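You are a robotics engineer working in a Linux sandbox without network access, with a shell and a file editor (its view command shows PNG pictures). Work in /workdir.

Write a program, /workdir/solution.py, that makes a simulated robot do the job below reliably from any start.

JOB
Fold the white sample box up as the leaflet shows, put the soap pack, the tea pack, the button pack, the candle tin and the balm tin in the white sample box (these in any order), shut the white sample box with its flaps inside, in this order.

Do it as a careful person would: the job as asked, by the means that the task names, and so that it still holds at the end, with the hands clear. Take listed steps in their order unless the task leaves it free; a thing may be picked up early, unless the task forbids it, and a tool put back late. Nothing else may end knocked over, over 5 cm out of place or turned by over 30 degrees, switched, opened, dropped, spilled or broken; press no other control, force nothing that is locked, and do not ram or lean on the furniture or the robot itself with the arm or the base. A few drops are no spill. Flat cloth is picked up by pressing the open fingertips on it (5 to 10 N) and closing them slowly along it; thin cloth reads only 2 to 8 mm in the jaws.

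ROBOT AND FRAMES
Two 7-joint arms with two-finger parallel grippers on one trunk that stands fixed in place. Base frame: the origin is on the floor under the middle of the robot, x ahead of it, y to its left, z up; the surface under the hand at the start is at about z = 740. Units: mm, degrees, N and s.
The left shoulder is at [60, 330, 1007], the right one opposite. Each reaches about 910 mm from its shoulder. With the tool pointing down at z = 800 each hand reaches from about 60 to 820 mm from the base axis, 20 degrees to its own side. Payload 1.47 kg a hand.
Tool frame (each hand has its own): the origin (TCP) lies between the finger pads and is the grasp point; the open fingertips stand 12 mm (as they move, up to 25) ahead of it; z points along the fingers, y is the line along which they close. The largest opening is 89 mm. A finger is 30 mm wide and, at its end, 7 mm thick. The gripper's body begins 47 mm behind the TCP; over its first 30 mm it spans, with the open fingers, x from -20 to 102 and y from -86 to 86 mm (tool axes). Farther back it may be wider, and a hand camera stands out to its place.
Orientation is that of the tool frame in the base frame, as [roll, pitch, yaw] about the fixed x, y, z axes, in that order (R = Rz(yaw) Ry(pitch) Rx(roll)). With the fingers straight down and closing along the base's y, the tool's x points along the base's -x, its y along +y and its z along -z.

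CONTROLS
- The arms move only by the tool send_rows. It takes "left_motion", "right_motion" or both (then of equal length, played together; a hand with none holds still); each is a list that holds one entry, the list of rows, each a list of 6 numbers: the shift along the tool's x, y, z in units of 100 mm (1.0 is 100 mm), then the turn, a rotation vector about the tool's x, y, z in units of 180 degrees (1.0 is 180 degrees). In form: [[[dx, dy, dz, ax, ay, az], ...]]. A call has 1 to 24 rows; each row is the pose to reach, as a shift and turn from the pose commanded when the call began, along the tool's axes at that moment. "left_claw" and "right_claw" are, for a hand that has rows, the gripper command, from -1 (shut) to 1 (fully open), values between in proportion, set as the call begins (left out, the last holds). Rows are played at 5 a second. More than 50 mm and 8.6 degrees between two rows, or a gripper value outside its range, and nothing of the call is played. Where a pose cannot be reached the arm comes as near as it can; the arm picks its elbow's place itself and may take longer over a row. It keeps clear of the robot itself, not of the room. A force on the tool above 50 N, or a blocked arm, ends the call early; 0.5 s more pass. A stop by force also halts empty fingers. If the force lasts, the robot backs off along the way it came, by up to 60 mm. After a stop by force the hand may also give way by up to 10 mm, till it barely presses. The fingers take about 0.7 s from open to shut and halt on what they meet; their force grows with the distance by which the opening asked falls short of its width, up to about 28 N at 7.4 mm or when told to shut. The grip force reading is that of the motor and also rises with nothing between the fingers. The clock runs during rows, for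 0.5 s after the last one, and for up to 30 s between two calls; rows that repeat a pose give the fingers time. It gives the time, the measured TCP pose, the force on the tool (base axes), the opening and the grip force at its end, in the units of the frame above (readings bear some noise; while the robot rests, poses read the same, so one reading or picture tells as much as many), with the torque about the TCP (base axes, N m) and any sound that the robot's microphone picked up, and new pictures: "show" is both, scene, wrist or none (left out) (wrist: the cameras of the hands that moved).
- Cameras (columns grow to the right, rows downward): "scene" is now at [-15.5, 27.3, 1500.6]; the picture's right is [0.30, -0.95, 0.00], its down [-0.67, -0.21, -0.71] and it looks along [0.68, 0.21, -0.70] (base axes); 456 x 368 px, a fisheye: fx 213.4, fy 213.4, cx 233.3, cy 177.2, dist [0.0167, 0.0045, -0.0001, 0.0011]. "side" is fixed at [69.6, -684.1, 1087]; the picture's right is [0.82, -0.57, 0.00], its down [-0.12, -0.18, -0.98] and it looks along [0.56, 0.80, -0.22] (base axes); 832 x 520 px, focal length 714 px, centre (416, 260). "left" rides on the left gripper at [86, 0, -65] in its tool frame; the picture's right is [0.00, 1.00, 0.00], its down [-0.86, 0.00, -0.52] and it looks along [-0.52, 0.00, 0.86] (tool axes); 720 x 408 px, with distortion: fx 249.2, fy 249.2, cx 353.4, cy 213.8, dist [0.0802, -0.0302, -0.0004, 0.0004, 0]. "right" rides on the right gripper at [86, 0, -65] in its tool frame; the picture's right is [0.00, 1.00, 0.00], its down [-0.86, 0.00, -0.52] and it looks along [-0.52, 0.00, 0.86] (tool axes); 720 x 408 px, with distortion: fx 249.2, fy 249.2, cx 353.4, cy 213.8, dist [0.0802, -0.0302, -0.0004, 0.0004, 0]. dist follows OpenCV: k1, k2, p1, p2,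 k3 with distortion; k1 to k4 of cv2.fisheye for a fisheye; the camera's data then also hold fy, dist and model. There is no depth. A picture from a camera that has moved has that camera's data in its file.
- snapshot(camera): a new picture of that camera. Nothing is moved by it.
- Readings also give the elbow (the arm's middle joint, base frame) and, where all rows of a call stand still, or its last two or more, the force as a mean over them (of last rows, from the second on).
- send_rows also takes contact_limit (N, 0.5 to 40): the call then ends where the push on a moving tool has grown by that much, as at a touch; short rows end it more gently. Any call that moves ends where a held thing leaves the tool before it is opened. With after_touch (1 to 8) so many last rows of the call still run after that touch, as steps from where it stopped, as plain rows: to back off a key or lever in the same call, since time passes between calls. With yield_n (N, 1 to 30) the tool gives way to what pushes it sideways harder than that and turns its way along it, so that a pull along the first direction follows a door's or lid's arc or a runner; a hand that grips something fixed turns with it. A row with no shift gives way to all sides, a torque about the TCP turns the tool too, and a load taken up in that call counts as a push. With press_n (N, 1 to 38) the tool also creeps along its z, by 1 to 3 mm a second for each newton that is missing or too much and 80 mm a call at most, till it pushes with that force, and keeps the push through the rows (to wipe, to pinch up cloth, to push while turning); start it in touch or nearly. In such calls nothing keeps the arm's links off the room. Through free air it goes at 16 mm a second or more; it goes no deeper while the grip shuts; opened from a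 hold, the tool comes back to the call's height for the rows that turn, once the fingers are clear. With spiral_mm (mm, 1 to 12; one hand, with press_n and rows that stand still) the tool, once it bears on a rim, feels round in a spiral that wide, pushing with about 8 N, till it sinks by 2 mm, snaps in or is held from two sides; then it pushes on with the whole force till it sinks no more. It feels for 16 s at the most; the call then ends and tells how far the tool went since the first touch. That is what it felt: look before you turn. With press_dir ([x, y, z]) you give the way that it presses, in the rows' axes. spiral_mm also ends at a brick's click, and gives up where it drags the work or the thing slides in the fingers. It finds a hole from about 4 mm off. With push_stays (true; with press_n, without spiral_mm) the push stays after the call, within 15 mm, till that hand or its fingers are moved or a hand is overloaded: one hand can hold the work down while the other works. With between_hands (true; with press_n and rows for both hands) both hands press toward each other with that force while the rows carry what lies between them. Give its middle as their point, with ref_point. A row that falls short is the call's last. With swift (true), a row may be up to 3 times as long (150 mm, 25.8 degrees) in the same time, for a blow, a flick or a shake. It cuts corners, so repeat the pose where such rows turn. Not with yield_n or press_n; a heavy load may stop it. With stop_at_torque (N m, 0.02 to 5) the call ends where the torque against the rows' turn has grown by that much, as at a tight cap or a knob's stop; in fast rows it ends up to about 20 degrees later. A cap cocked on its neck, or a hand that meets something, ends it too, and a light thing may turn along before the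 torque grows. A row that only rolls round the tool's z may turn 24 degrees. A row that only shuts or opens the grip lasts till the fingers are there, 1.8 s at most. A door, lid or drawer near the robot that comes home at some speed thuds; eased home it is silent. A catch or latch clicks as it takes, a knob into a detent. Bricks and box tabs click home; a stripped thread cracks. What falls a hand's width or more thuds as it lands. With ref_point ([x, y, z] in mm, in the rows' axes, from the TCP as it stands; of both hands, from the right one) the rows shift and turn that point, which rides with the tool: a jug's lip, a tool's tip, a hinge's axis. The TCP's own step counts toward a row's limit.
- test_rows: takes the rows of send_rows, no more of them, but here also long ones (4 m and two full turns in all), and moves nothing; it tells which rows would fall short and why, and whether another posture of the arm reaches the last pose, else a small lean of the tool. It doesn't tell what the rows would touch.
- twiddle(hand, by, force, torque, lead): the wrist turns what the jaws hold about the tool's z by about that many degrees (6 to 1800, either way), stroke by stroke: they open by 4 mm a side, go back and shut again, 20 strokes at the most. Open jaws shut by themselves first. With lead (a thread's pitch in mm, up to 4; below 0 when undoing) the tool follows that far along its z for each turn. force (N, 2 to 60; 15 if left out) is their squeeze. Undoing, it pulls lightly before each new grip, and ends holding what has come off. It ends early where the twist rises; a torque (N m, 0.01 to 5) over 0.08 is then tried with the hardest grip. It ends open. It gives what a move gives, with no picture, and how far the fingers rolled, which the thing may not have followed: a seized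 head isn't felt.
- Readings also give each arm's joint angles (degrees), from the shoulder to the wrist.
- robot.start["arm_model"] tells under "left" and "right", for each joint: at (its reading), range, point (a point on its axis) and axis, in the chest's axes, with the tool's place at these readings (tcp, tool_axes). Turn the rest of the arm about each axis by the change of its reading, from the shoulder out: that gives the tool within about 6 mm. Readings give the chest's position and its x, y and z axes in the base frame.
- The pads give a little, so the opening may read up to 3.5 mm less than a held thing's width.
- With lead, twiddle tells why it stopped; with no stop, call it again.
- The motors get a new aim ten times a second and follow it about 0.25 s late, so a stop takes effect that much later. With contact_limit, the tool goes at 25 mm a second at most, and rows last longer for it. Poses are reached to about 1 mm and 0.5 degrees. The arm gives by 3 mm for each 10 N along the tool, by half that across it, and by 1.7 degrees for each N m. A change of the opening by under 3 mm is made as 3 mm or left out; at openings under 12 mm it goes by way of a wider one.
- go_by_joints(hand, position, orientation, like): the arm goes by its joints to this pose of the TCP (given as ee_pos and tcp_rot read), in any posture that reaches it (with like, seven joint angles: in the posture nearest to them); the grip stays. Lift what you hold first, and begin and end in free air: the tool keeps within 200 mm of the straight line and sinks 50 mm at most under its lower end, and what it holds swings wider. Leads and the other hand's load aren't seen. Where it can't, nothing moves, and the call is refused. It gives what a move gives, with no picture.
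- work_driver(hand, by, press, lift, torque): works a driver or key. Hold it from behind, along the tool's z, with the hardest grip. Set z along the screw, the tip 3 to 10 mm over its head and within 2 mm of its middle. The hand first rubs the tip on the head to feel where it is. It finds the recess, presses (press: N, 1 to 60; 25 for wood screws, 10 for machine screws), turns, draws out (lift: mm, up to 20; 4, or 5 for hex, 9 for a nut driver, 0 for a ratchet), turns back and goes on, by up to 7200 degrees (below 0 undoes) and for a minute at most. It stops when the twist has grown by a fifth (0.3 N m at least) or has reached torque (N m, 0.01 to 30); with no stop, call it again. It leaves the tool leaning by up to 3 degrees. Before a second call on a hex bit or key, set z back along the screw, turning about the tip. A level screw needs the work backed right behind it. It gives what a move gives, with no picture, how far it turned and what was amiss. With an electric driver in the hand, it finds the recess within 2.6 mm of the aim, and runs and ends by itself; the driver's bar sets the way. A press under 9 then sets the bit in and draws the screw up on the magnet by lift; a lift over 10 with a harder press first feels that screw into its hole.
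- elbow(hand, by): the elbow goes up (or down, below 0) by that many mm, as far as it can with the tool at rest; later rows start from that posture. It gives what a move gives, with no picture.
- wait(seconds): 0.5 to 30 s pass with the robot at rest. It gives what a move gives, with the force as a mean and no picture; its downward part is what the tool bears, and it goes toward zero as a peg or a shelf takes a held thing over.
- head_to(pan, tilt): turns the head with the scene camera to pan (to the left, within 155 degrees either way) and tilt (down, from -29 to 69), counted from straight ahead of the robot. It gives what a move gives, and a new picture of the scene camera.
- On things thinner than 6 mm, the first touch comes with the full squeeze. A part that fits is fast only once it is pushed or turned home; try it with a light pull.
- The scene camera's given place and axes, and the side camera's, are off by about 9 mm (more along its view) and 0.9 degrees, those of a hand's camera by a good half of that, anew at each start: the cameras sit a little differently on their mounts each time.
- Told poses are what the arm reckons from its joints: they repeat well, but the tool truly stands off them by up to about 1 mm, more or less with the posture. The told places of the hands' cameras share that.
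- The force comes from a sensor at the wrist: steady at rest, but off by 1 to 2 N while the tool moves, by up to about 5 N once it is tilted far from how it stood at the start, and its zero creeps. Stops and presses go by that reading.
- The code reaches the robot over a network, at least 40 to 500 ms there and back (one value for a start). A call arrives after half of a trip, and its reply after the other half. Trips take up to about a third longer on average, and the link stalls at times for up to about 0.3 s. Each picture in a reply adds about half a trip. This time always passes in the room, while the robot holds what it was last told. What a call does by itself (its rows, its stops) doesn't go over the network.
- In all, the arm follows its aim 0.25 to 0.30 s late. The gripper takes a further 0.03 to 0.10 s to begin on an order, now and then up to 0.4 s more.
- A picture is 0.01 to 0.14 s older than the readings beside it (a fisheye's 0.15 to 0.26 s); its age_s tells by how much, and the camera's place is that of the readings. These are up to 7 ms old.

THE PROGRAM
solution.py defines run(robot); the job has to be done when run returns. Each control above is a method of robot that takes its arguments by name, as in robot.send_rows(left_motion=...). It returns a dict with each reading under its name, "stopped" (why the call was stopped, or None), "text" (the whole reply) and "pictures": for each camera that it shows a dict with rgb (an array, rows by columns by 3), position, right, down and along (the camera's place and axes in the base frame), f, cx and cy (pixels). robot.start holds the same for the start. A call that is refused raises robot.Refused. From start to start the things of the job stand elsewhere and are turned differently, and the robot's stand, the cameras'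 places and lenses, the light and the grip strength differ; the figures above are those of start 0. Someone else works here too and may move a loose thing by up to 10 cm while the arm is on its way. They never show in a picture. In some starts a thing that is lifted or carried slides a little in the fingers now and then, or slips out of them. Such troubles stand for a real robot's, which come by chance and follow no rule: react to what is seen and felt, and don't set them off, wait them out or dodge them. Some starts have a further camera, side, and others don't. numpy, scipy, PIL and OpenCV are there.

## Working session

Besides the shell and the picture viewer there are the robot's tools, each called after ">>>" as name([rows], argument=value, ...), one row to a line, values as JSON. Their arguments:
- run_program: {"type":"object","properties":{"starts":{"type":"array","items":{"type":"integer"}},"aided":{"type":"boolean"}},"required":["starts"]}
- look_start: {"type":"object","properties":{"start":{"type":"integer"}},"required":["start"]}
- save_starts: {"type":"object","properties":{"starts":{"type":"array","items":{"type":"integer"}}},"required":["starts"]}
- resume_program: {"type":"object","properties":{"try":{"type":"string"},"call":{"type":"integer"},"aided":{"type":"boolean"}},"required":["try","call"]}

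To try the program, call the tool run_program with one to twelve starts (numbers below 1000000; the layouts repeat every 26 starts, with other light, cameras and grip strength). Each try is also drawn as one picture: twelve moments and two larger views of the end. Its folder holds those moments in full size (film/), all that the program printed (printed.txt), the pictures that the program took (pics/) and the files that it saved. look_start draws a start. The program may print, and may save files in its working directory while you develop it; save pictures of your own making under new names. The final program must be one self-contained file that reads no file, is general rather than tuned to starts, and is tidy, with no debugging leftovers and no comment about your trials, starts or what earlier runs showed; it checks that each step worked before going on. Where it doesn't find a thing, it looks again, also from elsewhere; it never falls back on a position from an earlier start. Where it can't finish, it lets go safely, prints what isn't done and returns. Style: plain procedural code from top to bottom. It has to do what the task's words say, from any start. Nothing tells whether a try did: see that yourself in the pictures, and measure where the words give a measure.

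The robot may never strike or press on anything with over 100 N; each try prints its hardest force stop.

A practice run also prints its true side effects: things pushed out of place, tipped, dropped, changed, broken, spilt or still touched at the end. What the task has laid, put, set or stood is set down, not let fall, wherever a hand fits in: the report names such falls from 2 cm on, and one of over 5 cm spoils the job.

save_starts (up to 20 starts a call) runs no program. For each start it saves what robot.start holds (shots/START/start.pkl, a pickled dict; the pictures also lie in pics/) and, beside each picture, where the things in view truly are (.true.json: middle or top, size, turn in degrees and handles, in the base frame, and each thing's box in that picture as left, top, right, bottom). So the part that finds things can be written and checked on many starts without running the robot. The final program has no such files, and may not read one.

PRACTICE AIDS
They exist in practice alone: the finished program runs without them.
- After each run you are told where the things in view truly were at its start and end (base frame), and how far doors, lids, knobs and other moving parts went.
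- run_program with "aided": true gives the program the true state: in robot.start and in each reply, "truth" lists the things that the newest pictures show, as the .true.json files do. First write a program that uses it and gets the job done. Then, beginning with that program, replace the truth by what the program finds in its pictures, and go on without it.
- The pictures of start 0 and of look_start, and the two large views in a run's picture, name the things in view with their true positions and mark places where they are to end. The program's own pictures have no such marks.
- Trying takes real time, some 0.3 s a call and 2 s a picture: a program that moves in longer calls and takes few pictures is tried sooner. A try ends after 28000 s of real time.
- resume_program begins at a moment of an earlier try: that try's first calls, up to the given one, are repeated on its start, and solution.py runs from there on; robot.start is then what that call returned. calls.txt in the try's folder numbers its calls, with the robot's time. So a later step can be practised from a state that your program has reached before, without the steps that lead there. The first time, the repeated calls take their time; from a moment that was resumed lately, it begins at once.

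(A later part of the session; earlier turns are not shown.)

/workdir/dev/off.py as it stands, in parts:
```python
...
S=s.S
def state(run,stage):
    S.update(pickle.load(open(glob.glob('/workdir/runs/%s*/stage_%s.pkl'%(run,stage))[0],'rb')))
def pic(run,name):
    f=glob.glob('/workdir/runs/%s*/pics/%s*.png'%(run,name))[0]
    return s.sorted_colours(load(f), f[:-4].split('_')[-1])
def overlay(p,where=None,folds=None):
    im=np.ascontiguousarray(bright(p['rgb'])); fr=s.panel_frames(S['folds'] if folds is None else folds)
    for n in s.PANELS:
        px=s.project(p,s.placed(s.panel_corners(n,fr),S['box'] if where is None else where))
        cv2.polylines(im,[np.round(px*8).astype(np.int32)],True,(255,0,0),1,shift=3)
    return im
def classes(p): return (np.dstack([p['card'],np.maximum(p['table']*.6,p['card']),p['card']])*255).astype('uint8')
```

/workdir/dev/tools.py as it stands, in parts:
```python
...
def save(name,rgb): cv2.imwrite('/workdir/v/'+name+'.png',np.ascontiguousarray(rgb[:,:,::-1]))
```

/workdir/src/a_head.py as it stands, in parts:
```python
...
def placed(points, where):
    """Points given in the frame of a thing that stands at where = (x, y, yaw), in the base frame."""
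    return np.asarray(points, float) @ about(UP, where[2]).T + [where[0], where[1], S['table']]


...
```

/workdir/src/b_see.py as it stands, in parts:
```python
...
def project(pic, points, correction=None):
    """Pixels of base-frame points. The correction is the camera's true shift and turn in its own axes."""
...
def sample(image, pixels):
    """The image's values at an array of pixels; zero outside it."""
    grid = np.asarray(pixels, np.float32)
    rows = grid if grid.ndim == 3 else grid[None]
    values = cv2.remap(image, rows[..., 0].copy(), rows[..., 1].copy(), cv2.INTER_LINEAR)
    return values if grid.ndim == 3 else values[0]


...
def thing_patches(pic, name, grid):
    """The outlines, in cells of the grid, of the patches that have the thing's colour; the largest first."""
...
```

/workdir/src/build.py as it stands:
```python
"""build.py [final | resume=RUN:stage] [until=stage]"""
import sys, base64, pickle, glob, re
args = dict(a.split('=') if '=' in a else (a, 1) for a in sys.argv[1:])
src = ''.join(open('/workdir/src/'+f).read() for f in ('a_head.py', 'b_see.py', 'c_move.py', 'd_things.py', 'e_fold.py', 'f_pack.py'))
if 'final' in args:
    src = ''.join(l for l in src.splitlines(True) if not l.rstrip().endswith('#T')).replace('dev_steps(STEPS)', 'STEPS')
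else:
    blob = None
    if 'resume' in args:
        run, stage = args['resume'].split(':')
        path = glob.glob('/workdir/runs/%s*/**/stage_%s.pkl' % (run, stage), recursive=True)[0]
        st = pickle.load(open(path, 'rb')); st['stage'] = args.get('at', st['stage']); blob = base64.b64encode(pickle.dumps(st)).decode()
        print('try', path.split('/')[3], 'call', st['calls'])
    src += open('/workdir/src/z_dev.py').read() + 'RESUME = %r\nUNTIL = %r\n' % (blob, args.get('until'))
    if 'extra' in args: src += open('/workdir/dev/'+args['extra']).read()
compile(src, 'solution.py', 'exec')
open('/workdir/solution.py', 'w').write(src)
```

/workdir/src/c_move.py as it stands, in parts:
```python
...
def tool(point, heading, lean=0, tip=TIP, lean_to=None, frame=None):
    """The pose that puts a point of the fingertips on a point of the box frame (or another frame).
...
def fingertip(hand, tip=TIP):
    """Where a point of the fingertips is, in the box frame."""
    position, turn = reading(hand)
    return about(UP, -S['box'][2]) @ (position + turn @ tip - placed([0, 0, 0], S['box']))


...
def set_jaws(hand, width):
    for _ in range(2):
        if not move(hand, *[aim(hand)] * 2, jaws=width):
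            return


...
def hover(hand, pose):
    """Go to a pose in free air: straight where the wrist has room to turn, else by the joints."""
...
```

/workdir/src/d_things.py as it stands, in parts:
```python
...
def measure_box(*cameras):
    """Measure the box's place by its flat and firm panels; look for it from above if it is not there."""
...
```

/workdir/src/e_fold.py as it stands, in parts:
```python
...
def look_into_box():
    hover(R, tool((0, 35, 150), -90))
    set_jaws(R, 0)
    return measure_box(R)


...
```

```bash
cd /workdir; cat src/e_fold.py
```

```text
# ---------------------------------------------------------------- bringing the blank to the work place

def drag_blank(shift):
    """Slide the blank by a shift in the base frame, with a fingertip on its middle."""
    middle = placed(BALANCE, S['box'])[:2]
    length = np.linalg.norm(shift)
    hover(L, tool((*middle, 100), -90, frame=BASE))
    move(L, tool((*middle, 9), -90, frame=BASE), jaws=0)
    lean_on(L, 12, -UP)
    position, turn = aim(L)
    stroke = np.r_[shift, 0] * (min(length, 170) * 1.1 + 6) / length
    press(L, [(position + stroke, turn)], 12, -UP, step=9)
    S['box'] = S['box'] + stroke / 1.15


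def plan_pushes(where, angle, margin):
    """The ways to turn a blank at where by pushing an end sideways: the finger's path, the turns, the end place."""
    way = np.sign(angle)
    outline = placed(FLAT, where)
    for x, y in ((-83 * way, -160), (128 * way, 218), (72 * way, 296)):
        pivot = placed((0, BALANCE[1] - 170 ** 2 / (y - BALANCE[1]), 0), where)
        start = placed((x + 23 * np.sign(x), y, 0), where)
        turns = np.linspace(0, angle + way * np.degrees(8 / np.linalg.norm(start - pivot)), 7)
        points = np.vstack([start, placed(BALANCE, where), placed((0, 0, 0), where), outline]) - pivot
        swept = np.array([pivot + points @ about(UP, a).T for a in turns])[..., :2]
        path, reach = swept[:, 0], np.linalg.norm(swept[:, 0] - shoulder(L)[:2], axis=1)
        room = min(path[:, 0].min() - S['near'] - 25, room_at(path).min() - 70, reach.min() - 290, 705 - reach.max(),
                   swept[:, 1, 0].min() - S['near'] - 90, room_at(swept).min() - 10,
                   swept[..., 0].min() - 130, swept[..., 1].min() + 255)
        if room > margin:
            yield path, turns, np.r_[swept[-1, 2], where[2] + angle]


def push_round(path, turns):
    ahead = bearing(L, path[3])
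    heading = ahead + wrapped(S['box'][2] + turns[3] - ahead, 180) - turns[3]
    hover(L, tool((*path[0], 100), heading, frame=BASE))
    move(L, tool((*path[0], 6), heading, frame=BASE), jaws=0)
    lean_on(L, 3, -UP)
    offset = aim(L)[0] - tool((*path[0], 0), heading, frame=BASE)[0]
    poses = [tool(np.r_[point, 0] + offset, heading + a, frame=BASE) for point, a in zip(path, turns)]
    press(L, poses[1:], 3, -UP, step=15)


def turn_blank(goal):
    """Turn the blank toward straight; or first slide it to where there is room for that."""
    shifts = [(0, 0)] + [(x, y) for x in range(-200, 201, 25) for y in range(-240, 241, 40)]
    plans = []
    for angle in {np.clip(-S['box'][2], -most, most) for most in (50, 25)}:
        for shift in shifts:
            for path, turns, end in plan_pushes(S['box'] + [*shift, 0], angle, 15 * any(shift)):
                cost = 150 * any(shift) + np.hypot(*shift) + np.linalg.norm(end[:2] - goal) / 2 - 8 * abs(angle)
                plans.append((cost, shift, path, turns, end))
    if not plans:
        raise Trouble('there is no room to turn the blank')
    _, shift, path, turns, end = min(plans, key=lambda plan: plan[0])
    if any(shift):
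        drag_blank(shift)
    else:
        push_round(path, turns)
        S['box'] = end


def bring_blank():
    """Bring the blank in front of the robot, its lid to the left, where both hands reach it."""
    stand_by(R)
    goal = np.array([S['work'], 25.0])
    for _ in range(16):
        if abs(S['box'][2]) > 7:
            turn_blank(goal)
        elif np.linalg.norm(goal - S['box'][:2]) > 20:
            drag_blank(goal - S['box'][:2])
        else:
            return
        rise(L, 60)
        middle = placed(BALANCE, S['box'])
        hover(L, tool((min(middle[0] + 20, 620), middle[1] - 50, 220), -90, frame=BASE))
        measure_box(L)
    raise Trouble('the blank could not be brought within reach of both hands')


def calibrate():
    """Look at the flat blank from three sides with each hand, to learn how the cameras sit on them."""
    for _ in range(3):
        pics = []
        for hand, views in ((L, ((0, 180, 130, -120), (40, -40, 200, -30), (30, 230, 110, 60))),
                            (R, ((0, -60, 130, 120), (40, 110, 200, 30), (30, -130, 110, -60)))):
            for *point, heading in views:
                hover(hand, tool(point, heading))
                pics += look(hand)
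            stand_by(hand)
        where, share = fit_box(pics, S['box'], {}, list(PANELS), cameras=(L, R), reaches=(25, 14, 6, 3, 3))
        trace_box(where, share)  #T
        trace('mounts', S['mount'][L], S['mount'][R])  #T
        if share > 0.85:
            S['box'] = where
            return
        S['mount'].update({L: np.zeros(6), R: np.zeros(6)})
        measure_box(L, R)
        bring_blank()
    raise Trouble('the blank could not be measured')


# ---------------------------------------------------------------- folding

def on_panel(name, radius, angle, lean=0):
    """The pose in which the fingertips' edge bears on the back of a panel folded up by angle."""
    _, hinge, out, _ = PANELS[name]
    cos, sin = np.cos(np.radians(angle)), np.sin(np.radians(angle))
    point = np.array([*hinge, CARD / 2]) + toward(out) * (radius * cos + CARD / 2 * sin) + UP * (radius * sin - CARD / 2 * cos)
    return tool(point, out, lean, TOE)


def beside(name, distance, height):
    """The pose in which the fingertips' edge stands that far out from a panel's hinge."""
    _, hinge, out, _ = PANELS[name]
    return tool(np.array([*hinge, height]) + toward(out) * distance, out, tip=TOE)


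def catch_edge(hand, name, length, newtons):
    """Set the fingertips on the table and against the edge of a flat panel."""
    move(hand, beside(name, length + 4, 4), step=20)
    lean_on(hand, 3, -UP)
    lean_on(hand, newtons, -toward(PANELS[name][2]), 6)


def crease(name, worker, holder, hold_at, length, overfold, rest):
    """Raise a short panel by its edge while the other hand pins the card, and fold it past upright so that it stays."""
    out = PANELS[name][2]
    inward = -toward(out)

    def holding(height):
        return tool((*hold_at, height), out + 180, 18, lean_to=90 if holder == L else -90)

    for attempt in range(3):
        move_hands({holder: [holding(85), holding(9)], worker: [beside(name, length + 16, z) for z in (85, 30)]},
                   step=30, jaws=0)
        pin(holder, 32)
        if S['folds'].get(name, 0) > 20:
            move(worker, beside(name, length + 4, 12))
        else:
            catch_edge(worker, name, length, 14 + 2 * attempt)
            start = aim(worker)
            press(worker, [shifted(start, inward * length * (1 - np.cos(a)) + UP * (2 + length * np.sin(a)))
                           for a in np.radians(np.arange(4, 53, 4))], 14 + 2 * attempt, inward)
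        trace_hands('lifted', worker, holder)  #T
        move(worker, *[on_panel(name, length - 11, a) for a in np.linspace(75, overfold, 12)])
        make_good(worker, on_panel(name, length - 11, overfold))
        trace_hands('over', worker, holder, snap=holder)  #T
        act('wait', seconds=9)
        move(worker, *[on_panel(name, length - 11, a) for a in np.linspace(overfold - 10, 60, 10)])
        move_hands({holder: [holding(95)], worker: [beside(name, 70, 95)]}, step=30)
        S['folds'][name] = rest
        S['folds'][name] = seen_fold(measure_box(worker, holder), name, [rest, 30, 0])
        if S['folds'][name] == rest:
            return
    raise Trouble(f'the panel {name} would not fold up')


def fold_sides():
    travel(L, tool((-120, 0, 140), 180))
    travel(R, tool((120, 0, 140), 0))
    measure_box(L, R)
    for sx, worker, holder in ((1, R, L), (-1, L, R)):
        crease(('side', sx), worker, holder, (-58 * sx, 0), 53.3, 148, 87)
        S['folds']['ear', sx, 1] = S['folds']['ear', sx, -1] = -12


def stand_off():
    """Hold the hands over the two ends of the tray, from where their cameras see all of it."""
    move_hands({L: [tool((0, 130, 100), 90)], R: [tool((0, -130, 100), -90)]}, jaws=0)


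def fold_ear(sx, sy):
    """Sweep an ear inward, well past square, while the other hand pins the box's floor."""
    worker, holder = (L, R) if sy > 0 else (R, L)
    name = 'ear', sx, sy

    def sweeping(angle, height=16):
        cos, sin = np.cos(np.radians(angle)), np.sin(np.radians(angle))
        return tool((sx * (88.5 - 40 * sin + 15.5 * cos), sy * (73.2 + 40 * cos + 15.5 * sin), height), 90 * sy)

    def holding(height):
        return tool((-50 * sx, -35 * sy, height), -90 * sy)

    for attempt in range(3):
        stand_off()
        move_hands({holder: [holding(80), holding(7)], worker: [sweeping(-50, 80), sweeping(-50, 62)]}, step=30)
        pin(holder, 20)
        height = 16 + 4 * attempt
        stuck = (move(worker, sweeping(-50, height), contact_limit=4)
                 or move(worker, *[sweeping(a, height) for a in np.linspace(-35, 152, 18)], contact_limit=9))
        trace_hands('ear', worker, holder)  #T
        if not stuck:
            act('wait', seconds=6)
            move(worker, *[sweeping(a, height) for a in np.linspace(140, 65, 7)])
        rise(worker, 70)
        rise(holder, 70)
        stand_off()
        S['folds'][name] = 90
        if seen_fold(measure_box(L, R), name, [90, 20, 0, -20]) == 90 and not stuck:
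            return
    raise Trouble('an ear would not fold in')


def fold_ears():
    move(R, tool((120, -100, 130), -45), tool((60, -200, 130), -90))
    travel(L, tool((0, 150, 140), 90))
    for sx, sy in ((1, 1), (-1, 1), (-1, -1), (1, -1)):
        fold_ear(sx, sy)


def square_sides():
    """Nudge both sides upright, so that the ears lie low enough for the front wall to roll over them."""
    def both(x, height):
        return {L: tool((-x, 0, height), 90), R: tool((x, 0, height), -90)}

    for way, step in (([both(130, 95), both(130, 35)], 40), ([both(97, 35)] * 10, 6), ([both(112, 35), both(130, 95)], 30)):
        move_hands({hand: [poses[hand] for poses in way] for hand in (L, R)}, step=step)
    stand_off()
    measure_box(L, R)


def raise_front():
    """Scoop the front wall up and bend its top over the ears. Tells whether that worked."""
    move(R, beside('front', 122, 30))
    catch_edge(R, 'front', 112, 8)
    heights = [1.5, 3, 4.5, 6.5, 9, 11.5, 14, 16, 18, 19, 20, 21, 22, 22, 22, 22, 22]
    leans = [0] * 6 + [3, 7, 11, 15, 20, 24] + [28] * 5
    inward = [0] * 10 + [0.5, 1, 2, 3, 4, 5, 6]
    offset = aim(R)[0] - beside('front', 112, 0)[0]
    poses = [tool((0, -76.5 - np.sqrt(112 ** 2 - max(z - 2, 0) ** 2) + u, z), -90, lean, TOE)
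             for z, lean, u in zip(heights, leans, inward)]
    press(R, [(position + offset, turn) for position, turn in poses], 8, toward(90))
    trace_hands('scoop', R, L)  #T
    if fingertip(R, TOE)[1] > -160:
        return False
    move(R, *[on_panel('front', 94, a, 28) for a in range(20, 91, 10)], step=8)
    trace_hands('up', R, L, snap=R)  #T
    move(R, *[tool((0, -76.5 + 44 * np.sin(a) - 1.3 * np.cos(a), 54.5 + 44 * np.cos(a) + 1.3 * np.sin(a)), -90,
                   28 - 15 * a, TOE) for a in np.radians([30, 60, 80, 88])], step=6)
    trace_hands('bent', R, L, snap=R)  #T
    bent = act('wait', seconds=6)['right_force'][2] > 2
    move(R, tool((0, -50, 85), -90, tip=TOE), tool((0, -90, 95), -90, tip=TOE), tool((0, -140, 85), -90, tip=TOE), step=15)
    return bent


def roll_front():
    """Push the inner wall over and down with one finger and close on it, while the other backs the front wall.

    The hand leans so that the load bends that finger the way it is stiff. Tells whether the wall went down.
    """
    def straddling(y, height, width, lean):
        return tool((0, y, height), 0, lean, np.add(open_tip(width), (0, -width / 2, 0)), lean_to=-90)

    move(R, straddling(-150, 82, 56, 34), jaws=56)
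    move(R, *[straddling(y, height, 56, 34) for y, height in ((-72, 82), (-37, 76))], step=8)
    for y, height, width, lean in ((-32, 62, 53, 24), (-31, 50, 50, 18), (-34, 39, 46, 14), (-40, 29, 40, 8),
                                   (-49, 21, 30, 3), (-58, 19, 21, 0)):
        for _ in range(2):
            if not move(R, straddling(y, height, width, lean), jaws=width, step=4):
                break
        trace_hands('roll %.0f' % opening(R), R, snap=R)  #T
        if np.linalg.norm(force(R)) > 20:
            return False
    return opening(R) < 29 and force(R)[2] < 8


def on_front_wall(height):
    return tool((0, -73.2, height), 0)


def lock_front():
    """Pinch the inner wall to the front wall, and press on their top till both tabs click into the floor."""
    for height in (23, 27, 31, 35):
        move(R, on_front_wall(height), on_front_wall(height), jaws=0)
        trace_hands('drawn %.1f' % opening(R), R, snap=R)  #T
        if opening(R) < 13:
            break
    move(R, on_front_wall(22), step=4)
    for _ in range(3):
        set_jaws(R, 22)
        if move(R, on_front_wall(10), contact_limit=8):
            return False
        set_jaws(R, 0)
        trace_hands('pinched %.1f' % opening(R), R, snap=R)  #T
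        pinched = 6 < opening(R) < 13
        set_jaws(R, 22)
        rise(R, 75)
        move(R, on_front_wall(66), jaws=0)
        if not pinched or not move(R, on_front_wall(50), contact_limit=2):
            return False
        trace_hands('top', R)  #T
        pin(R, 30)
        trace_hands('pressed %d' % S['clicks'], R, snap=R)  #T
        rise(R, 75)
        if S['clicks'] >= 2:
            return True
        move(R, on_front_wall(62), jaws=35)
    return False


def fold_front():
    raised = locked = False
    for _ in range(3):
        move_hands({L: [tool((0, 45, z), 90, 20, HEEL) for z in (90, 7)], R: [beside('front', 125, z) for z in (90, 85)]},
                   step=30, jaws=0)
        pin(L, 28)
        S['clicks'] = 0
        raised = raised or raise_front()
        rolled = raised and roll_front()
        move(L, tool((0, 45, 70), 90, 20, HEEL), tool((0, 200, 120), 90), step=25)
        locked = rolled and lock_front()
        if locked:
            break
        set_jaws(R, 60)
        rise(R, 110)
        hover(R, tool((0, -200, 130), -90))
        S['folds']['front'] = 50 * raised
        measure_box(L, R)
    if not locked:
        raise Trouble('the front wall would not roll over and lock')
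    S['folds'].update({'front': 90, 'rim': 84, 'inner': 96, ('side', -1): 89, ('side', 1): 89})
    S['firm'] = ['front', ('side', -1), ('side', 1)]
    move(R, tool((60, -150, 120), -20))
    measure_box(R, L)


def shift_tray(where):
    """Slide the tray by its front wall."""
    for _ in range(3):
        move(R, on_front_wall(90), on_front_wall(62), jaws=35)
        if not move(R, on_front_wall(15), contact_limit=4):
            set_jaws(R, 0)
            S['box'] = np.array(where, float)
            move(R, on_front_wall(15), step=20)
            set_jaws(R, 25)
        rise(R, 90)
        move_hands({R: [tool((80, -60, 120), 0)], L: [tool((0, 260, 130), 90)]}, jaws=0)
        measure_box(R, L)
        if np.all(np.abs(S['box'] - where) < [10, 10, 3]):
            return
    raise Trouble('the tray could not be moved')


def fold_lid_flaps():
    travel(L, tool((-140, 215, 140), 180))
    crease(('wing', -1), L, R, (52, 215), 46, 140, 84)
    crease(('wing', 1), R, L, (-52, 215), 46, 140, 84)
    move(R, tool((80, 100, 130), -45), tool((0, -50, 130), -90))
    travel(L, tool((0, 330, 140), 90))
    crease('flap', L, R, (0, 155), 46.3, 140, 84)


def look_into_box():
    hover(R, tool((0, 35, 150), -90))
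    set_jaws(R, 0)
    return measure_box(R)


def push_back_wall(angles):
    move(L, *[on_panel('back', 175, a, 35) for a in angles], step=15)


def raise_back():
    """Lift the lid by its flap, then push it and the back wall upright from behind."""
    hinge = np.array([0, 76.5, CARD / 2])

    def on_flap(angle, out=0):
        point = np.array([0, 275.5, 26]) + out * toward(90) * 0.1 + out * UP
        return tool(hinge + about((1, 0, 0), angle) @ (point - hinge), 0, 6 - angle, lean_to=90)

    for _ in range(3):
        move(R, tool((0, -65, 90), -90, 20, HEEL), tool((0, -35, 7), -90, 20, HEEL), step=30)
        pin(R, 10)
        move(L, on_flap(0, 70), on_flap(0, 28), jaws=40)
        move(L, on_flap(0), contact_limit=4)
        set_jaws(L, 0)
        move(L, *[on_flap(a) for a in np.linspace(5, 56, 12)])
        trace_hands('lifted %.1f' % opening(L), L, R)  #T
        act('wait', seconds=4)
        move(L, *[on_flap(a) for a in (49, 42, 34, 26)])
        set_jaws(L, 40)
        move(L, on_flap(26, 55), tool((0, 290, 180), 45), tool((0, 310, 150), 90, 35, TOE), jaws=40)
        S['folds']['back'] = seen_fold(look(L, R), 'back', [16, 25, 8, 0])
        trace('back', S['folds']['back'])  #T
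        if S['folds']['back'] > 8:
            break
    else:
        raise Trouble('the lid would not lift')
    move(L, tool((0, 295, 25), 90, 35, TOE), tool((0, 255, 25), 90, 35, TOE), jaws=0)
    push_back_wall(np.linspace(10, 94, 15))
    trace_hands('upright', L, R)  #T
    act('wait', seconds=8)
    push_back_wall(np.linspace(85, 30, 8))
    move_hands({L: [tool((0, 320, 130), 90, 20, TOE)], R: [tool((0, -65, 90), -90, 20, HEEL)]})
    move(L, tool((0, 340, 200), 90))
    S['folds']['back'] = 42
    pics = look_into_box()
    S['folds']['back'] = seen_fold(pics, 'back', [42, 36, 48, 54, 30, 20, 10])
    trace('back', S['folds']['back'])  #T
    if S['folds']['back'] < 30:
        raise Trouble('the back wall would not stand up')
```

```bash
cd /workdir; cat src/f_pack.py src/z_dev.py build.py dev/off.py dev/mont.py
```

```text
# ---------------------------------------------------------------- packing and shutting

def in_box_frame(where):
    return about(UP, -S['box'][2]) @ (placed([0, 0, 0], where) - placed([0, 0, 0], S['box']))


def lies_in_box(pics, name):
    """Whether the pictures show the thing near its place in the box."""
    for pic in pics:
        where, share = fit_thing(pic, name, placed([*THINGS[name]['place'], 0], S['box']), CARD)
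        trace_thing(name, where, share)  #T
        if share > 0.25 and np.all(np.abs(in_box_frame(where)[:2]) < [60, 48]):
            S['things'][name] = where
            return True
    return False


def put_in(name):
    x, y = THINGS[name]['place']
    for _ in range(6):
        grasp = pick_up(name, -THINGS[name]['lies'])
        if grasp:
            _, heading, lean, width = grasp
            wanted = S['box'][2] - THINGS[name]['lies']

            def held(x, y, lift, heading=wanted):
                return grasp_pose(placed((x, y, 0), S['box']), heading, 0, width, lift)

            lay = in_box_frame(S['things'][name])[:2]
            if lay[1] < -130:
                way = [held(*(lay + (x, -135)) / 2, 30, (heading + wanted) / 2), held(x, -135, 30), held(x, -125, 66)]
            else:
                way = [held(*lay, 66, heading), held(*(lay + (x, y)) / 2, 66, (heading + wanted) / 2)]
            if not move(R, *way, held(x, y, 66), held(x, y, 30), step=30) and still_held(R, width):
                height = set_down(R, held(x, y, CARD), width)
                trace_hands('set down %.1f' % height, R)  #T
                rise(R, 75, step=20)
                if lies_in_box(look_into_box(), name):
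                    return
        rise(R, 100)
        locate(name)
    raise Trouble(f'the {name} could not be put in')


def part_packs():
    """Open the fingers between the first two packs, to make room for the third."""
    move(R, tool((-1, -23, 90), -90), tool((-1, -23, 28), -90), jaws=0)
    if not move(R, tool((-1, -23, 14.5), -90), contact_limit=3):
        for width in (18, 30, 41, 52):
            move(R, *[tool((-1, -23, 14.5), -90, tip=open_tip(width))] * 2, jaws=width)
        set_jaws(R, 35)
    rise(R, 90)


def pack():
    look_into_box()
    for name in THINGS:
        if name == 'button pack':
            part_packs()
        put_in(name)


def shut():
    """Push the lid over; the right fingertips stand on the front wall as a ramp that leads the flap inside."""
    def on_lid(angle, radius, lean=0):
        cos, sin = np.cos(np.radians(angle)), np.sin(np.radians(angle))
        return tool((0, 76.5 - radius * sin + CARD / 2 * cos, 54.5 + radius * cos + CARD / 2 * sin), 90, lean, TOE)

    def ramp(y, height):
        return tool((0, y, height), -90, 18, TOE)

    move(R, ramp(-64.5, 100), ramp(-64.5, 68), jaws=0)
    move(R, ramp(-64.5, 50), contact_limit=2)
    pin(R, 8)
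    move(L, tool((0, 320, 130), 90, 20, TOE), on_panel('back', 195, 25, 35))
    push_back_wall(np.linspace(30, 95, 9))
    for angle, radius, lean in ((15, 115, 25), (30, 100, 15), (45, 85, 8), (55, 75, 0), (60, 75, 0), (64, 75, 0), (68, 75, 0), (73, 75, 0), (77, 75, 0)):
        move(L, on_lid(angle, radius, lean), step=8)
        trace_hands('lid %d' % angle, L, R, snap=L if angle in (45, 68, 77) else None)  #T
        if np.linalg.norm(force(L)) > 25:
            raise Trouble('the lid is stuck')
    move(R, ramp(-80, 70), ramp(-160, 110), step=15)
    move(L, on_lid(84, 75), on_lid(91.5, 75), step=5)
    trace_hands('down', L, snap=L)  #T
    act('wait', seconds=5)
    rise(L, 150, step=15)
    S['folds'].update({'back': 90, 'lid': 91, 'flap': 88})
    act('wait', seconds=5)
    pics = measure_box(L, R)
    trace('lid', seen_fold(pics, 'lid', [91, 85, 80, 70, 50]))  #T


# ---------------------------------------------------------------- the job

def look_round():
    stand_by(L)
    stand_by(R)
    feel_table()
    pics = look(L, R)
    S['box'] = search_box(pics + look('scene'), {})
    pics = measure_box(L, R) + look('scene')
    survey_table(pics)
    S['work'] = max(470, S['near'] + 170)
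    for name in THINGS:
        S['things'][name] = find_thing(pics, name)
        if S['things'][name] is None:
            locate(name)
    trace('table', S['table'], S['near'], S['right'])  #T


def tray_to_the_right():
    shift_tray((S['work'], -125, 0))


STEPS = [look_round, clear_the_ground, bring_blank, calibrate, fold_sides, fold_ears, square_sides, fold_front,
         tray_to_the_right, fold_lid_flaps, raise_back, pack, shut]


def run(robot):
    S.update(robot=robot, last=robot.start, table=740.0, box=np.zeros(3), folds={}, firm=[], things={}, aim={},
             clicks=0, mount={camera: np.zeros(6) for camera in (L, R, 'scene')})
    for step in dev_steps(STEPS):
        dev_stage(step)  #T
        try:
            step()
        except Trouble as trouble:
            print('Not done:', trouble)
            return
    dev_stage(None)  #T

import pickle, base64, time
np.set_printoptions(precision=1, suppress=True, linewidth=200)
PRE = 'white sample box'
SHORT = {'left side':'LS','right side':'RS','left front ear':'LF','right front ear':'RF','left back ear':'LB','right back ear':'RB','front wall':'FW','wall top':'WT','inner wall':'IW','back wall':'BW','lid':'LID','left lid wing':'LW','right lid wing':'RW','lid flap':'FL'}
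TRUTH = {}; SHOWN = {}; CALLS = [0]
def truth_of(r):
    t = r.get('truth') or []
    if isinstance(t, dict): t = t.get('things', [])
    return {x['name']: x for x in t}
class Counted:
    def __init__(self, robot): self.r = robot; self.start = robot.start; self.Refused = robot.Refused
    def __getattr__(self, name):
        def f(**kw):
            r = getattr(self.r, name)(**kw); CALLS[0] += 1
            if name == 'snapshot': TRUTH.update(truth_of(r))
            for l in r.get('text', '').split('\n'):
                if l.startswith('heard'): print('  >>', l, '@%d' % CALLS[0])
            return r
        return f
def angles():
    out = []
    for k, v in SHORT.items():
        if PRE+' '+k in TRUTH:
            a = TRUTH[PRE+' '+k]['now']
            if abs(a-SHOWN.get(v, 0)) > 1.2: out.append('%s=%.0f' % (v, a)); SHOWN[v] = a
    return ' '.join(out)
def trace(*a): print(*[round(float(x), 2) if isinstance(x, (float, np.floating)) else x for x in a])
def trace_stop(why):
    if 'as was asked' not in why: print('STOP @%d' % CALLS[0], why[:110])
def trace_miss(hand, length, angle, options):
    if 'press_n' not in options and (length > 4 or angle > 3 or 'out of reach' in S['last']['text']):
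        print('miss @%d' % CALLS[0], hand, round(length, 1), round(angle, 1), np.array(S['last'][hand+'_joint angles']).round(), [l[:160] for l in S['last']['text'].split('\n') if 'out of reach' in l])
def trace_gap(rows):
    n = len(next(iter(rows.values()))); best = 1e9
    for i in range(n):
        P = [rows[h][i] if h in rows else reading(h) for h in (L, R)]
        A, B = ([p - t[:, 2]*d for d in (60, 120, 180, 240)] for p, t in P)
        best = min(best, min(np.linalg.norm(a-b) for a in A for b in B))
    if best < 125: print('gap %.0f @%d' % (best, CALLS[0]+1))
def trace_box(where, share):
    b = TRUTH.get(PRE)
    print('box', where, '%.2f' % share, '' if not b else 'err %s' % (np.r_[where[:2]-b['centre'][:2], wrapped(where[2]-b['yaw'])]), angles(), '@%d' % CALLS[0])
def trace_thing(name, where, share, *more):
    t = TRUTH.get(name)
    print(name[:6], where, '%.2f' % share, '' if not t or where is None else 'err %s' % np.r_[where[:2]-t['centre'][:2], wrapped(where[2]-t['yaw'], 180)*('pack' in name)], *[round(m) if not isinstance(m, str) else m for m in more], '@%d' % CALLS[0])
def trace_hands(label, *hands, snap=None):
    if snap and AIDED[0]: S['robot'].snapshot(camera=snap)
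    print(' ', label, ' '.join('%s %s F%s' % (h[0], fingertip(h), force(h).round()) for h in hands), angles() if snap else '')
AIDED = [False]
def dev_steps(steps):
    AIDED[0] = 'truth' in S['robot'].start
    S['robot'] = Counted(S['robot'])
    names = [s.__name__ for s in steps]
    if RESUME:
        state = pickle.loads(base64.b64decode(RESUME)); CALLS[0] = state.pop('calls')
        if 'arm_model' not in S['robot'].start: S['robot'].start = dict(S['robot'].start, arm_model=state['arm_model'])
        i = names.index(state.pop('stage')); S.update(state)
    else: i = 0
    return steps[i:names.index(UNTIL)+1 if UNTIL else None]
def dev_stage(step):
    name = step.__name__ if step else 'end'
    print('==', name, '@%d' % CALLS[0], 't=%.0f' % S['last']['time_s'], 'cpu %.0f' % time.process_time())
    state = {k: v for k, v in S.items() if k not in ('robot', 'last')}
    state.update(stage=name, calls=CALLS[0], arm_model=S['robot'].start['arm_model'])
    pickle.dump(state, open('stage_%s.pkl' % name, 'wb'))
import sys; sys.path.insert(0,'/workdir'); sys.path.insert(0,'/workdir/dev')
import solution as s, numpy as np, json, glob, pickle, cv2
from tools import load, save, bright
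S=s.S
def state(run,stage):
    S.update(pickle.load(open(glob.glob('/workdir/runs/%s*/stage_%s.pkl'%(run,stage))[0],'rb')))
def pic(run,name):
    f=glob.glob('/workdir/runs/%s*/pics/%s*.png'%(run,name))[0]
    return s.sorted_colours(load(f), f[:-4].split('_')[-1])
def overlay(p,where=None,folds=None):
    im=np.ascontiguousarray(bright(p['rgb'])); fr=s.panel_frames(S['folds'] if folds is None else folds)
    for n in s.PANELS:
        px=s.project(p,s.placed(s.panel_corners(n,fr),S['box'] if where is None else where))
        cv2.polylines(im,[np.round(px*8).astype(np.int32)],True,(255,0,0),1,shift=3)
    return im
def classes(p): return (np.dstack([p['card'],np.maximum(p['table']*.6,p['card']),p['card']])*255).astype('uint8')
import sys; sys.path.insert(0,'/workdir/dev')
from tools import *
import glob
run=sys.argv[1]; names=sys.argv[2:]; ims=[]
for n in names:
    f=glob.glob('/workdir/runs/%s*/pics/%s*.png'%(run,n))[0]; im=np.ascontiguousarray(bright(cv2.imread(f)[:,:,::-1]))
    im=cv2.resize(im,(540,306),interpolation=cv2.INTER_AREA); cv2.putText(im,f.split('/')[-1][:-4],(3,14),0,0.5,(255,255,0),1); ims.append(im)
while len(ims)%3 and len(ims)>2: ims.append(ims[0]*0)
save('m',np.vstack([np.hstack(ims[i:i+3]) for i in range(0,len(ims),3)]))cat: build.py: No such file or directory
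```

```bash
cd /workdir; cat src/build.py; ls runs | tail -8; cat runs/046*/printed.txt | tail -50; cat dev/tools.py
```

```text
"""build.py [final | resume=RUN:stage] [until=stage]"""
import sys, base64, pickle, glob, re
args = dict(a.split('=') if '=' in a else (a, 1) for a in sys.argv[1:])
src = ''.join(open('/workdir/src/'+f).read() for f in ('a_head.py', 'b_see.py', 'c_move.py', 'd_things.py', 'e_fold.py', 'f_pack.py'))
if 'final' in args:
    src = ''.join(l for l in src.splitlines(True) if not l.rstrip().endswith('#T')).replace('dev_steps(STEPS)', 'STEPS')
else:
    blob = None
    if 'resume' in args:
        run, stage = args['resume'].split(':')
        path = glob.glob('/workdir/runs/%s*/**/stage_%s.pkl' % (run, stage), recursive=True)[0]
        st = pickle.load(open(path, 'rb')); st['stage'] = args.get('at', st['stage']); blob = base64.b64encode(pickle.dumps(st)).decode()
        print('try', path.split('/')[3], 'call', st['calls'])
    src += open('/workdir/src/z_dev.py').read() + 'RESUME = %r\nUNTIL = %r\n' % (blob, args.get('until'))
    if 'extra' in args: src += open('/workdir/dev/'+args['extra']).read()
compile(src, 'solution.py', 'exec')
open('/workdir/solution.py', 'w').write(src)
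039_start2
040_start2
041_start2
042_start2
043_start2
044_start2
045_start2
046_start2
== pack @406 t=911 cpu 1
lost [ 461.8 -131.4   -0.4] 0.53
box [ 463.7 -132.3    0.3] 1.00 err [0.7 0.7 0.3] LS=90 RS=89 LF=90 RF=90 LB=88 RB=89 FW=90 WT=90 IW=89 BW=42 LW=82 RW=83 FL=84 @416
soap p [ 690.3 -401.6   66.3] 0.97 err [1.3 1.4 0.3] right -115 0 40 @420
held 40.1
  set down 0.9 r [-37.  -22.6   7.9] F[-1. -1. -0.] 
lost [ 461.6 -133.    -0.1] 0.57
box [ 464.1 -132.6    0.3] 1.00 err [1.1 0.4 0.3]  @438
soap p None 0.00  @438
soap p [ 427.4 -153.1   87.4] 0.78 err [ 0.4  3.9 -2.6] @438
tea pa [ 690.9 -299.2   44.2] 0.83 err [1.9 1.8 0.2] right 44 0 44 @442
held 43.1
  set down 0.9 r [ 34.9 -23.2   7.7] F[-1. -1. -0.] 
lost [ 465.8 -188.1    0.6] 0.0
box [ 464.5 -132.5    0.2] 0.99 err [1.5 0.5 0.2]  @461
tea pa None 0.00  @461
tea pa None 0.00  @461
tea pa [ 499.8 -152.1   89.6] 0.56 err [ 0.8 -0.1 -0.4] right 0 0 44 @471
tea pa [ 500.1 -152.1   89.3] 0.75 err [ 1.1 -0.1 -0.7] right -90 0 44 @475
tea pa [ 495.4 -151.5   90.7] 0.64 err [-4.6  0.5  0.7] right -1 0 44 @488
tea pa [ 501.3 -151.6   89.9] 0.79 err [ 1.3  0.4 -0.1] right -89 0 44 @492
tea pa [ 501.2 -152.    90.3] 0.57 err [ 1.2 -0.   0.3] right 1 0 44 @505
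tea pa [ 501.4 -152.1   90.4] 0.80 err [ 1.4 -0.1  0.4] right -90 0 44 @509
tea pa [ 497.4 -151.5   90.9] 0.64 err [-4.6  0.5 -0.1] right 1 0 44 @522
tea pa [ 503.4 -151.6   89.9] 0.79 err [ 1.4  0.4 -1.1] right -89 0 44 @526
tea pa [ 502.9 -151.9   89.5] 0.57 err [ 0.9  0.1 -1.5] right 1 0 44 @539
tea pa [ 504.  -151.6   89.2] 0.75 err [ 2.   0.4 -1.8] right -90 0 44 @543
Not done: the tea pack could not be put in
import numpy as np, cv2, json
def load(png):
    c=json.load(open(png[:-4]+'.json')); c={k:(np.array(v) if isinstance(v,list) else v) for k,v in c.items()}
    c['rgb']=cv2.imread(png)[:,:,::-1].copy(); return c
def project(c,P):
    P=np.asarray(P,float)-c['position']
    x,y,z=P@c['right'],P@c['down'],P@c['along']
    m=c.get('model'); fy=c.get('fy',c['f'])
    if m=='fisheye':
        r=np.hypot(x,y)+1e-9; t=np.arctan2(r,z); k=c['dist']
        td=t*(1+k[0]*t**2+k[1]*t**4+k[2]*t**6+k[3]*t**8); u,v=x/r*td,y/r*td
    else:
        z=np.maximum(z,1e-3); u,v=x/z,y/z
        if m=='radial':
            k1,k2,p1,p2,k3=c['dist']; r2=u*u+v*v; bad=r2>3.0; g=1+k1*r2+k2*r2*r2+k3*r2**3
            u,v=u*g+2*p1*u*v+p2*(r2+2*u*u), v*g+p1*(r2+2*v*v)+2*p2*u*v
            u=np.where(bad,1e3,u)
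    return np.stack([c['cx']+c['f']*u,c['cy']+fy*v],-1)
def ortho(c,org,yaw,xr,yr,z,res):
    xs=np.arange(xr[0],xr[1],res); ys=np.arange(yr[1],yr[0],-res); X,Y=np.meshgrid(xs,ys)
    a=np.radians(yaw); P=np.stack([org[0]+X*np.cos(a)-Y*np.sin(a),org[1]+X*np.sin(a)+Y*np.cos(a),np.full_like(X,z)],-1)
    uv=project(c,P).astype('float32'); return cv2.remap(c['rgb'],uv[...,0],uv[...,1],cv2.INTER_CUBIC)
def bright(im,top=235):
    im=im.astype(float); im=im/np.percentile(im,99.5); return np.clip(np.clip(im,0,2)**0.8*top,0,255).astype('uint8')
def save(name,rgb): cv2.imwrite('/workdir/v/'+name+'.png',np.ascontiguousarray(rgb[:,:,::-1]))
```

View /workdir/v/m.png

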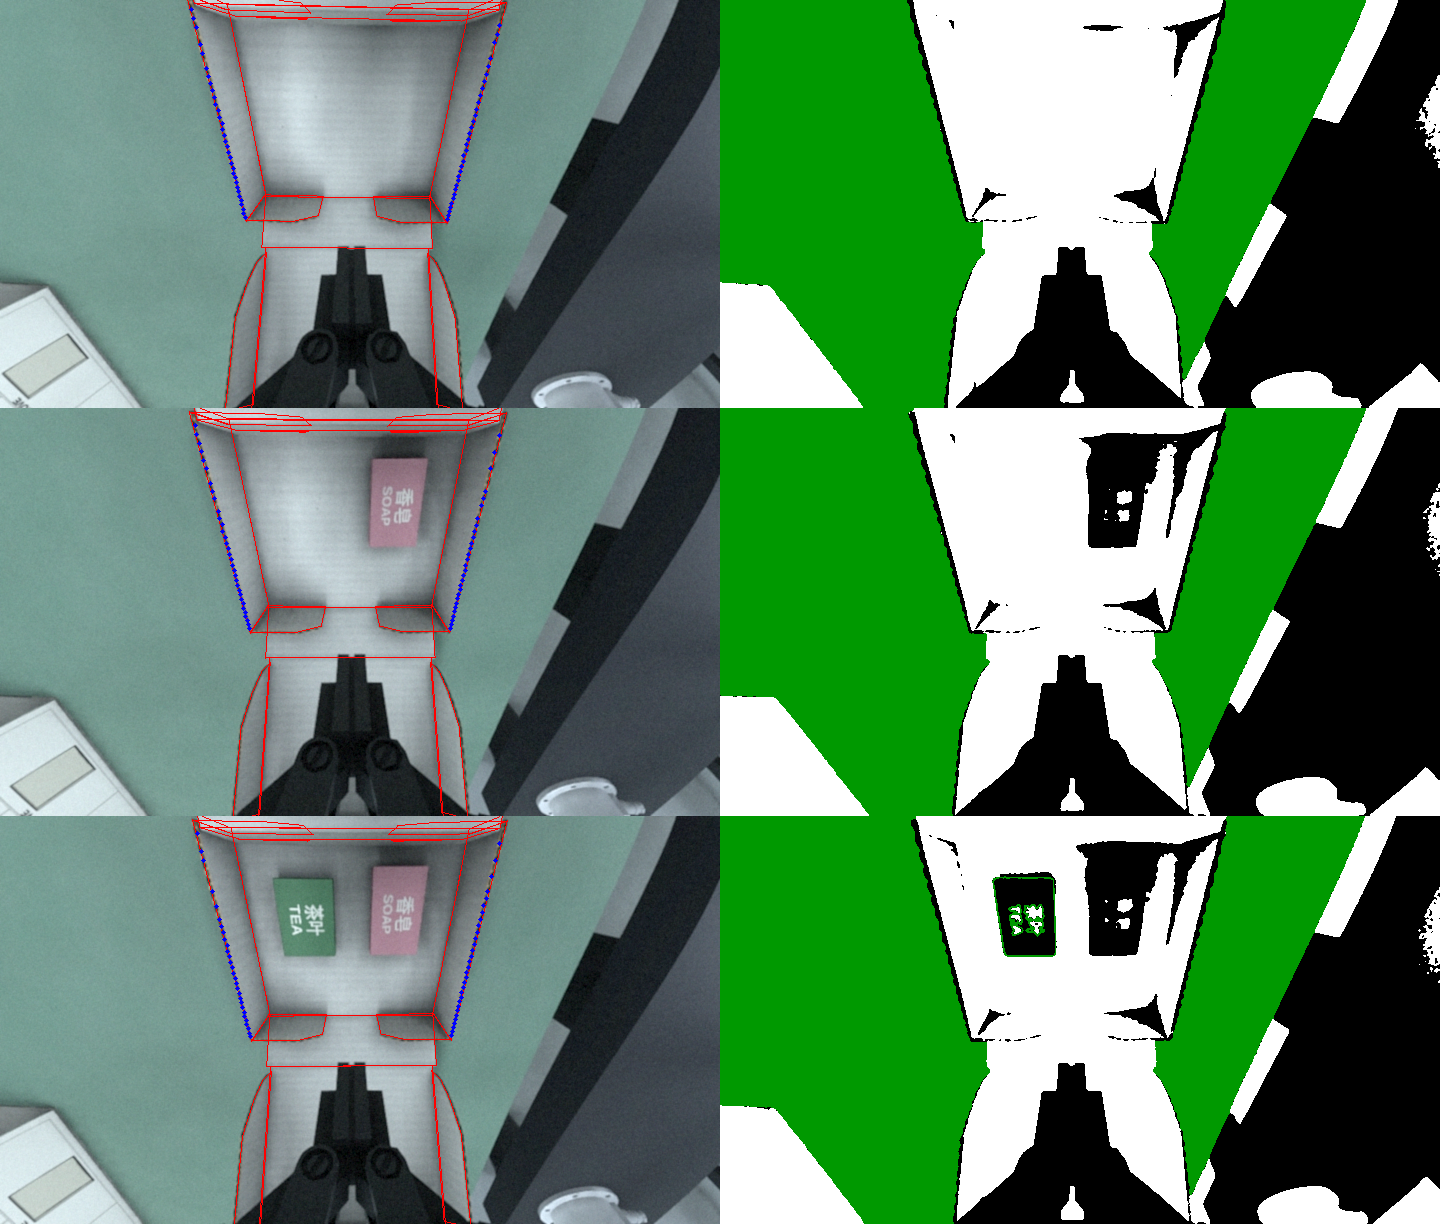

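```bash
cd /workdir; python3 - <<'E'
import re
p='src/e_fold.py'; s=open(p).read()
old=s[s.index('def look_into_box():'):s.index('def push_back_wall')]
new='''def look_into_box():
    """Measure the tray's place from over its front wall, from where the camera also sees what lies in it."""
    for _ in range(2):
        hover(R, tool((0, -20, 150), -90))
        set_jaws(R, 0)
        pics = measure_box(R)
        if np.linalg.norm(fingertip(R) - (0, -20, 150)) < 25:
            break
    return pics


'''
s=s.replace(old,new); open(p,'w').write(s)
E
cd src; python3 build.py resume=045:end at=pack
```

```text
try 045_start2 call 406
```

>>> resume_program(try="045_start2", call=406, aided=true)

```text
start 2: the program ran to its end; ended at 1147 s after 141 calls; force stops 0; side effects: none; picture: runs/047_start2/film.png
truly, at the start (base frame, mm): white sample box middle [526.0, 308.0, 741.0], turned 76.0 degrees; soap pack middle [533.0, 99.0, 749.0], turned 114.0 degrees; white sample box inside top [524.0, 308.0, 743.0], turned 76.0 degrees; tea pack middle [625.0, -1.0, 749.0], turned -108.0 degrees; button pack middle [730.0, 57.0, 748.0], turned 46.0 degrees; candle tin middle [731.0, -41.0, 749.0], turned 116.0 degrees; balm tin middle [840.0, -19.0, 749.0], turned 24.0 degrees; white sample box left back ear middle [400.0, 222.0, 741.0], turned to 0.0 degrees (shut 90.0, open 0.0); cap rail middle [644.0, -705.0, 749.0], turned -179.0 degrees; white sample box left side middle [499.0, 198.0, 741.0], turned to -0.0 degrees (shut 90.0, open 0.0); white sample box left lid wing middle [303.0, 257.0, 741.0], turned to 0.0 degrees (shut 90.0, open 0.0); white sample box back wall middle [425.0, 332.0, 741.0], turned to -0.0 degrees (shut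 90.0, open 0.0); white sample box lid middle [330.0, 355.0, 741.0], turned to -0.0 degrees (shut 90.0, open 0.0); cap rail middle [644.0, -767.0, 749.0], turned -180.0 degrees; long strip middle [644.0, -833.0, 779.0], turned -180.0 degrees; white sample box left front ear middle [599.0, 174.0, 741.0], turned to -0.0 degrees (shut 90.0, open 0.0)
truly, at the end (base frame, mm): white sample box middle [465.0, -132.0, 741.0], turned 0.0 degrees; soap pack middle [427.0, -157.0, 752.0], turned 90.0 degrees; white sample box inside top [465.0, -131.0, 743.0], turned 0.0 degrees; tea pack middle [500.0, -155.0, 752.0], turned 90.0 degrees; button pack middle [566.0, -400.0, 748.0], turned 8.0 degrees; candle tin middle [567.0, -300.0, 749.0], turned 96.0 degrees; balm tin middle [468.0, -300.0, 749.0], turned 10.0 degrees; white sample box lid flap middle [464.0, 81.0, 886.0], turned to 84.4 degrees (shut 90.0, open 0.0); white sample box lid middle [464.0, 39.0, 822.0], turned to 0.1 degrees (shut 90.0, open 0.0); white sample box left lid wing middle [379.0, 28.0, 840.0], turned to 81.7 degrees (shut 90.0, open 0.0); white sample box right lid wing middle [549.0, 29.0, 840.0], turned to 83.0 degrees (shut 90.0, open 0.0); white sample box wall top middle [466.0, -206.0, 795.0], turned to 90.3 degrees (shut 90.0, open 0.0); white sample box front wall middle [466.0, -209.0, 768.0], turned to 89.5 degrees (shut 90.0, open 0.0); white sample box inner wall middle [466.0, -202.0, 768.0], turned to 89.0 degrees (shut 90.0, open 0.0); white sample box right side middle [552.0, -132.0, 768.0], turned to 89.2 degrees (shut 90.0, open 0.0); white sample box back wall middle [465.0, -35.0, 759.0], turned to 40.3 degrees (shut 90.0, open 0.0)
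truly, parts that move: white sample box left back ear turns from 90 (shut) to 0 (open) degrees: 0 at the start, 0 to 88.4 on the way, 88.4 at the end; white sample box left side turns from 90 (shut) to 0 (open) degrees: -0 at the start, -0 to 89.9 on the way, 89.9 at the end; white sample box left lid wing turns from 90 (shut) to 0 (open) degrees: 0 at the start, 0 to 81.7 on the way, 81.7 at the end; white sample box back wall turns from 90 (shut) to 0 (open) degrees: -0 at the start, -0 to 41.6 on the way, 40.3 at the end; white sample box lid turns from 90 (shut) to 0 (open) degrees: -0 at the start, -0 to 0.3 on the way, 0.1 at the end; white sample box left front ear turns from 90 (shut) to 0 (open) degrees: -0 at the start, -0 to -0 on the way, -0 at the end; white sample box wall top turns from 90 (shut) to 0 (open) degrees: 90.3 at the start, 90.3 to 90.3 on the way, 90.3 at the end; white sample box front wall turns from 90 (shut) to 0 (open) degrees: 89.5 at the start, 89.5 to 89.5 on the way, 89.5 at the end
== pack @406 t=911 cpu 1
box [ 461.9 -132.9   -0.1] 0.84 err [-1.1  0.1 -0.1] LS=90 RS=89 LB=88 RB=89 FW=90 WT=90 IW=89 BW=42 FL=84 @409
soap p [ 690.2 -401.6   66.2] 0.99 err [1.2 1.4 0.2] right -115 0 40 @413
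held 40.1
  set down 0.9 r [-37.5 -23.2   7.9] F[-1. -1. -0.] 
box [ 462.3 -132.6   -0. ] 0.86 err [-0.7  0.4 -0. ] LW=82 RW=83 @424
soap p [ 425.2 -155.3   89.2] 0.93 err [ 1.2  2.7 -0.8] @424
tea pa [ 690.8 -299.3   43.8] 0.79 err [ 1.8  1.7 -0.2] right 44 0 44 @428
held 43.1
  set down 1.1 r [ 35.1 -23.6   7.9] F[-1. -1. -0.] 
box [ 462.5 -132.4    0.1] 0.84 err [-0.5  0.6  0.1] RF=90 @440
tea pa None 0.00  @440
tea pa [ 497.9 -153.    90.4] 0.56 err [ 0.9 -0.   0.4] right -1 0 44 @450
tea pa [ 498.4 -152.5   88.2] 0.72 err [ 1.4  0.5 -1.8] right -90 0 44 @454
tea pa [ 493.6 -152.6   90.7] 0.65 err [-4.4  0.4  0.7] right 1 0 44 @467
tea pa [ 499.4 -152.7   89.5] 0.77 err [ 1.4  0.3 -0.5] right -89 0 44 @471
tea pa [ 493.9 -152.1   91. ] 0.64 err [-4.1  0.9  1. ] right 1 0 44 @484
tea pa [ 499.5 -152.3   90. ] 0.77 err [ 1.5  0.7 -0. ] right -89 0 44 @488
tea pa [ 494.6 -152.4   90.7] 0.66 err [-4.4  0.6  0.7] right 0 0 44 @501
tea pa [ 499.2 -152.4   90.5] 0.76 err [0.2 0.6 0.5] right -89 0 44 @505
held 43.1
  set down -3.1 r [ 34.7 -22.5   3.8] F[-1. -1.  0.] 
box [ 464.8 -132.2   -0.1] 0.87 err [-0.2 -0.2 -0.1] BW=40 @516
tea pa None 0.00  @516
tea pa [ 492.5 -154.6   90.2] 0.63 err [-4.5  0.4  0.2] right 1 0 44 @526
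tea pa [ 498.2 -154.7   88.6] 0.74 err [ 1.2  0.3 -1.4] right -90 0 44 @530
held 43.1
  set down -2.4 r [ 35.3 -22.7   4.1] F[-1. -1. -0.] 
box [ 464.6 -132.4    0. ] 0.87 err [-0.4 -0.4  0. ]  @541
tea pa None 0.00  @541
Not done: the tea pack could not be put in
```

```bash
cd /workdir; ls runs/047*/pics | head -40; cat > dev/t6.py <<'E'
from off import *
state('047','pack')
S['box']=np.array([462.5,-132.4,0.1])
import glob
fs=sorted(glob.glob('/workdir/runs/047*/pics/*right.png'))
print(len(fs))
p=pic('047',fs[4].split('/')[-1][:-4])
name='tea pack'
near=s.placed([35,-23,0],S['box'])
cells=np.arange(-80,80,0.8); top=S['table']+2.6+18
grid=np.stack(np.meshgrid(near[0]+cells,near[1]+cells,[top],indexing='ij'),-1)[:,:,0]
px=s.project(p,grid); t=s.sample(p['tint'],px); l=s.sample(p['light'],px)
print(t[100,80:120:4].round(2).tolist(), t[80,100],t[120,100], l[80,100])
print([len(x) for x in s.thing_patches(p,name,grid)])
save('m',np.hstack([overlay(p),classes(p)]))
E
cd dev; python3 t6.py
```

```text
468_left.json
468_left.png
471_right.json
471_right.png
475_right.json
475_right.png
486_right.json
486_right.png
490_right.json
490_right.png
503_right.json
503_right.png
507_right.json
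507_right.png
508_left.json
508_left.png
509_scene.json
509_scene.png
513_right.json
513_right.png
517_right.json
517_right.png
524_right.json
524_right.png
525_left.json
525_left.png
526_scene.json
526_scene.png
530_right.json
530_right.png
534_right.json
534_right.png
541_right.json
541_right.png
542_left.json
542_left.png
543_scene.json
543_scene.png
547_right.json
547_right.png
23
[[-0.1599999964237213, -0.1599999964237213], [-0.1599999964237213, -0.1599999964237213], [-0.11999999731779099, -0.15000000596046448], [0.09000000357627869, -0.029999999329447746], [0.12999999523162842, -0.0], [0.029999999329447746, -0.07000000029802322], [-0.05000000074505806, -0.10999999940395355], [-0.12999999523162842, -0.15000000596046448], [0.03999999910593033, -0.05999999865889549], [-0.11999999731779099, -0.14000000059604645]] [-0.2 -0.2] [-0.2 -0.2] -0.06904858
[]
```

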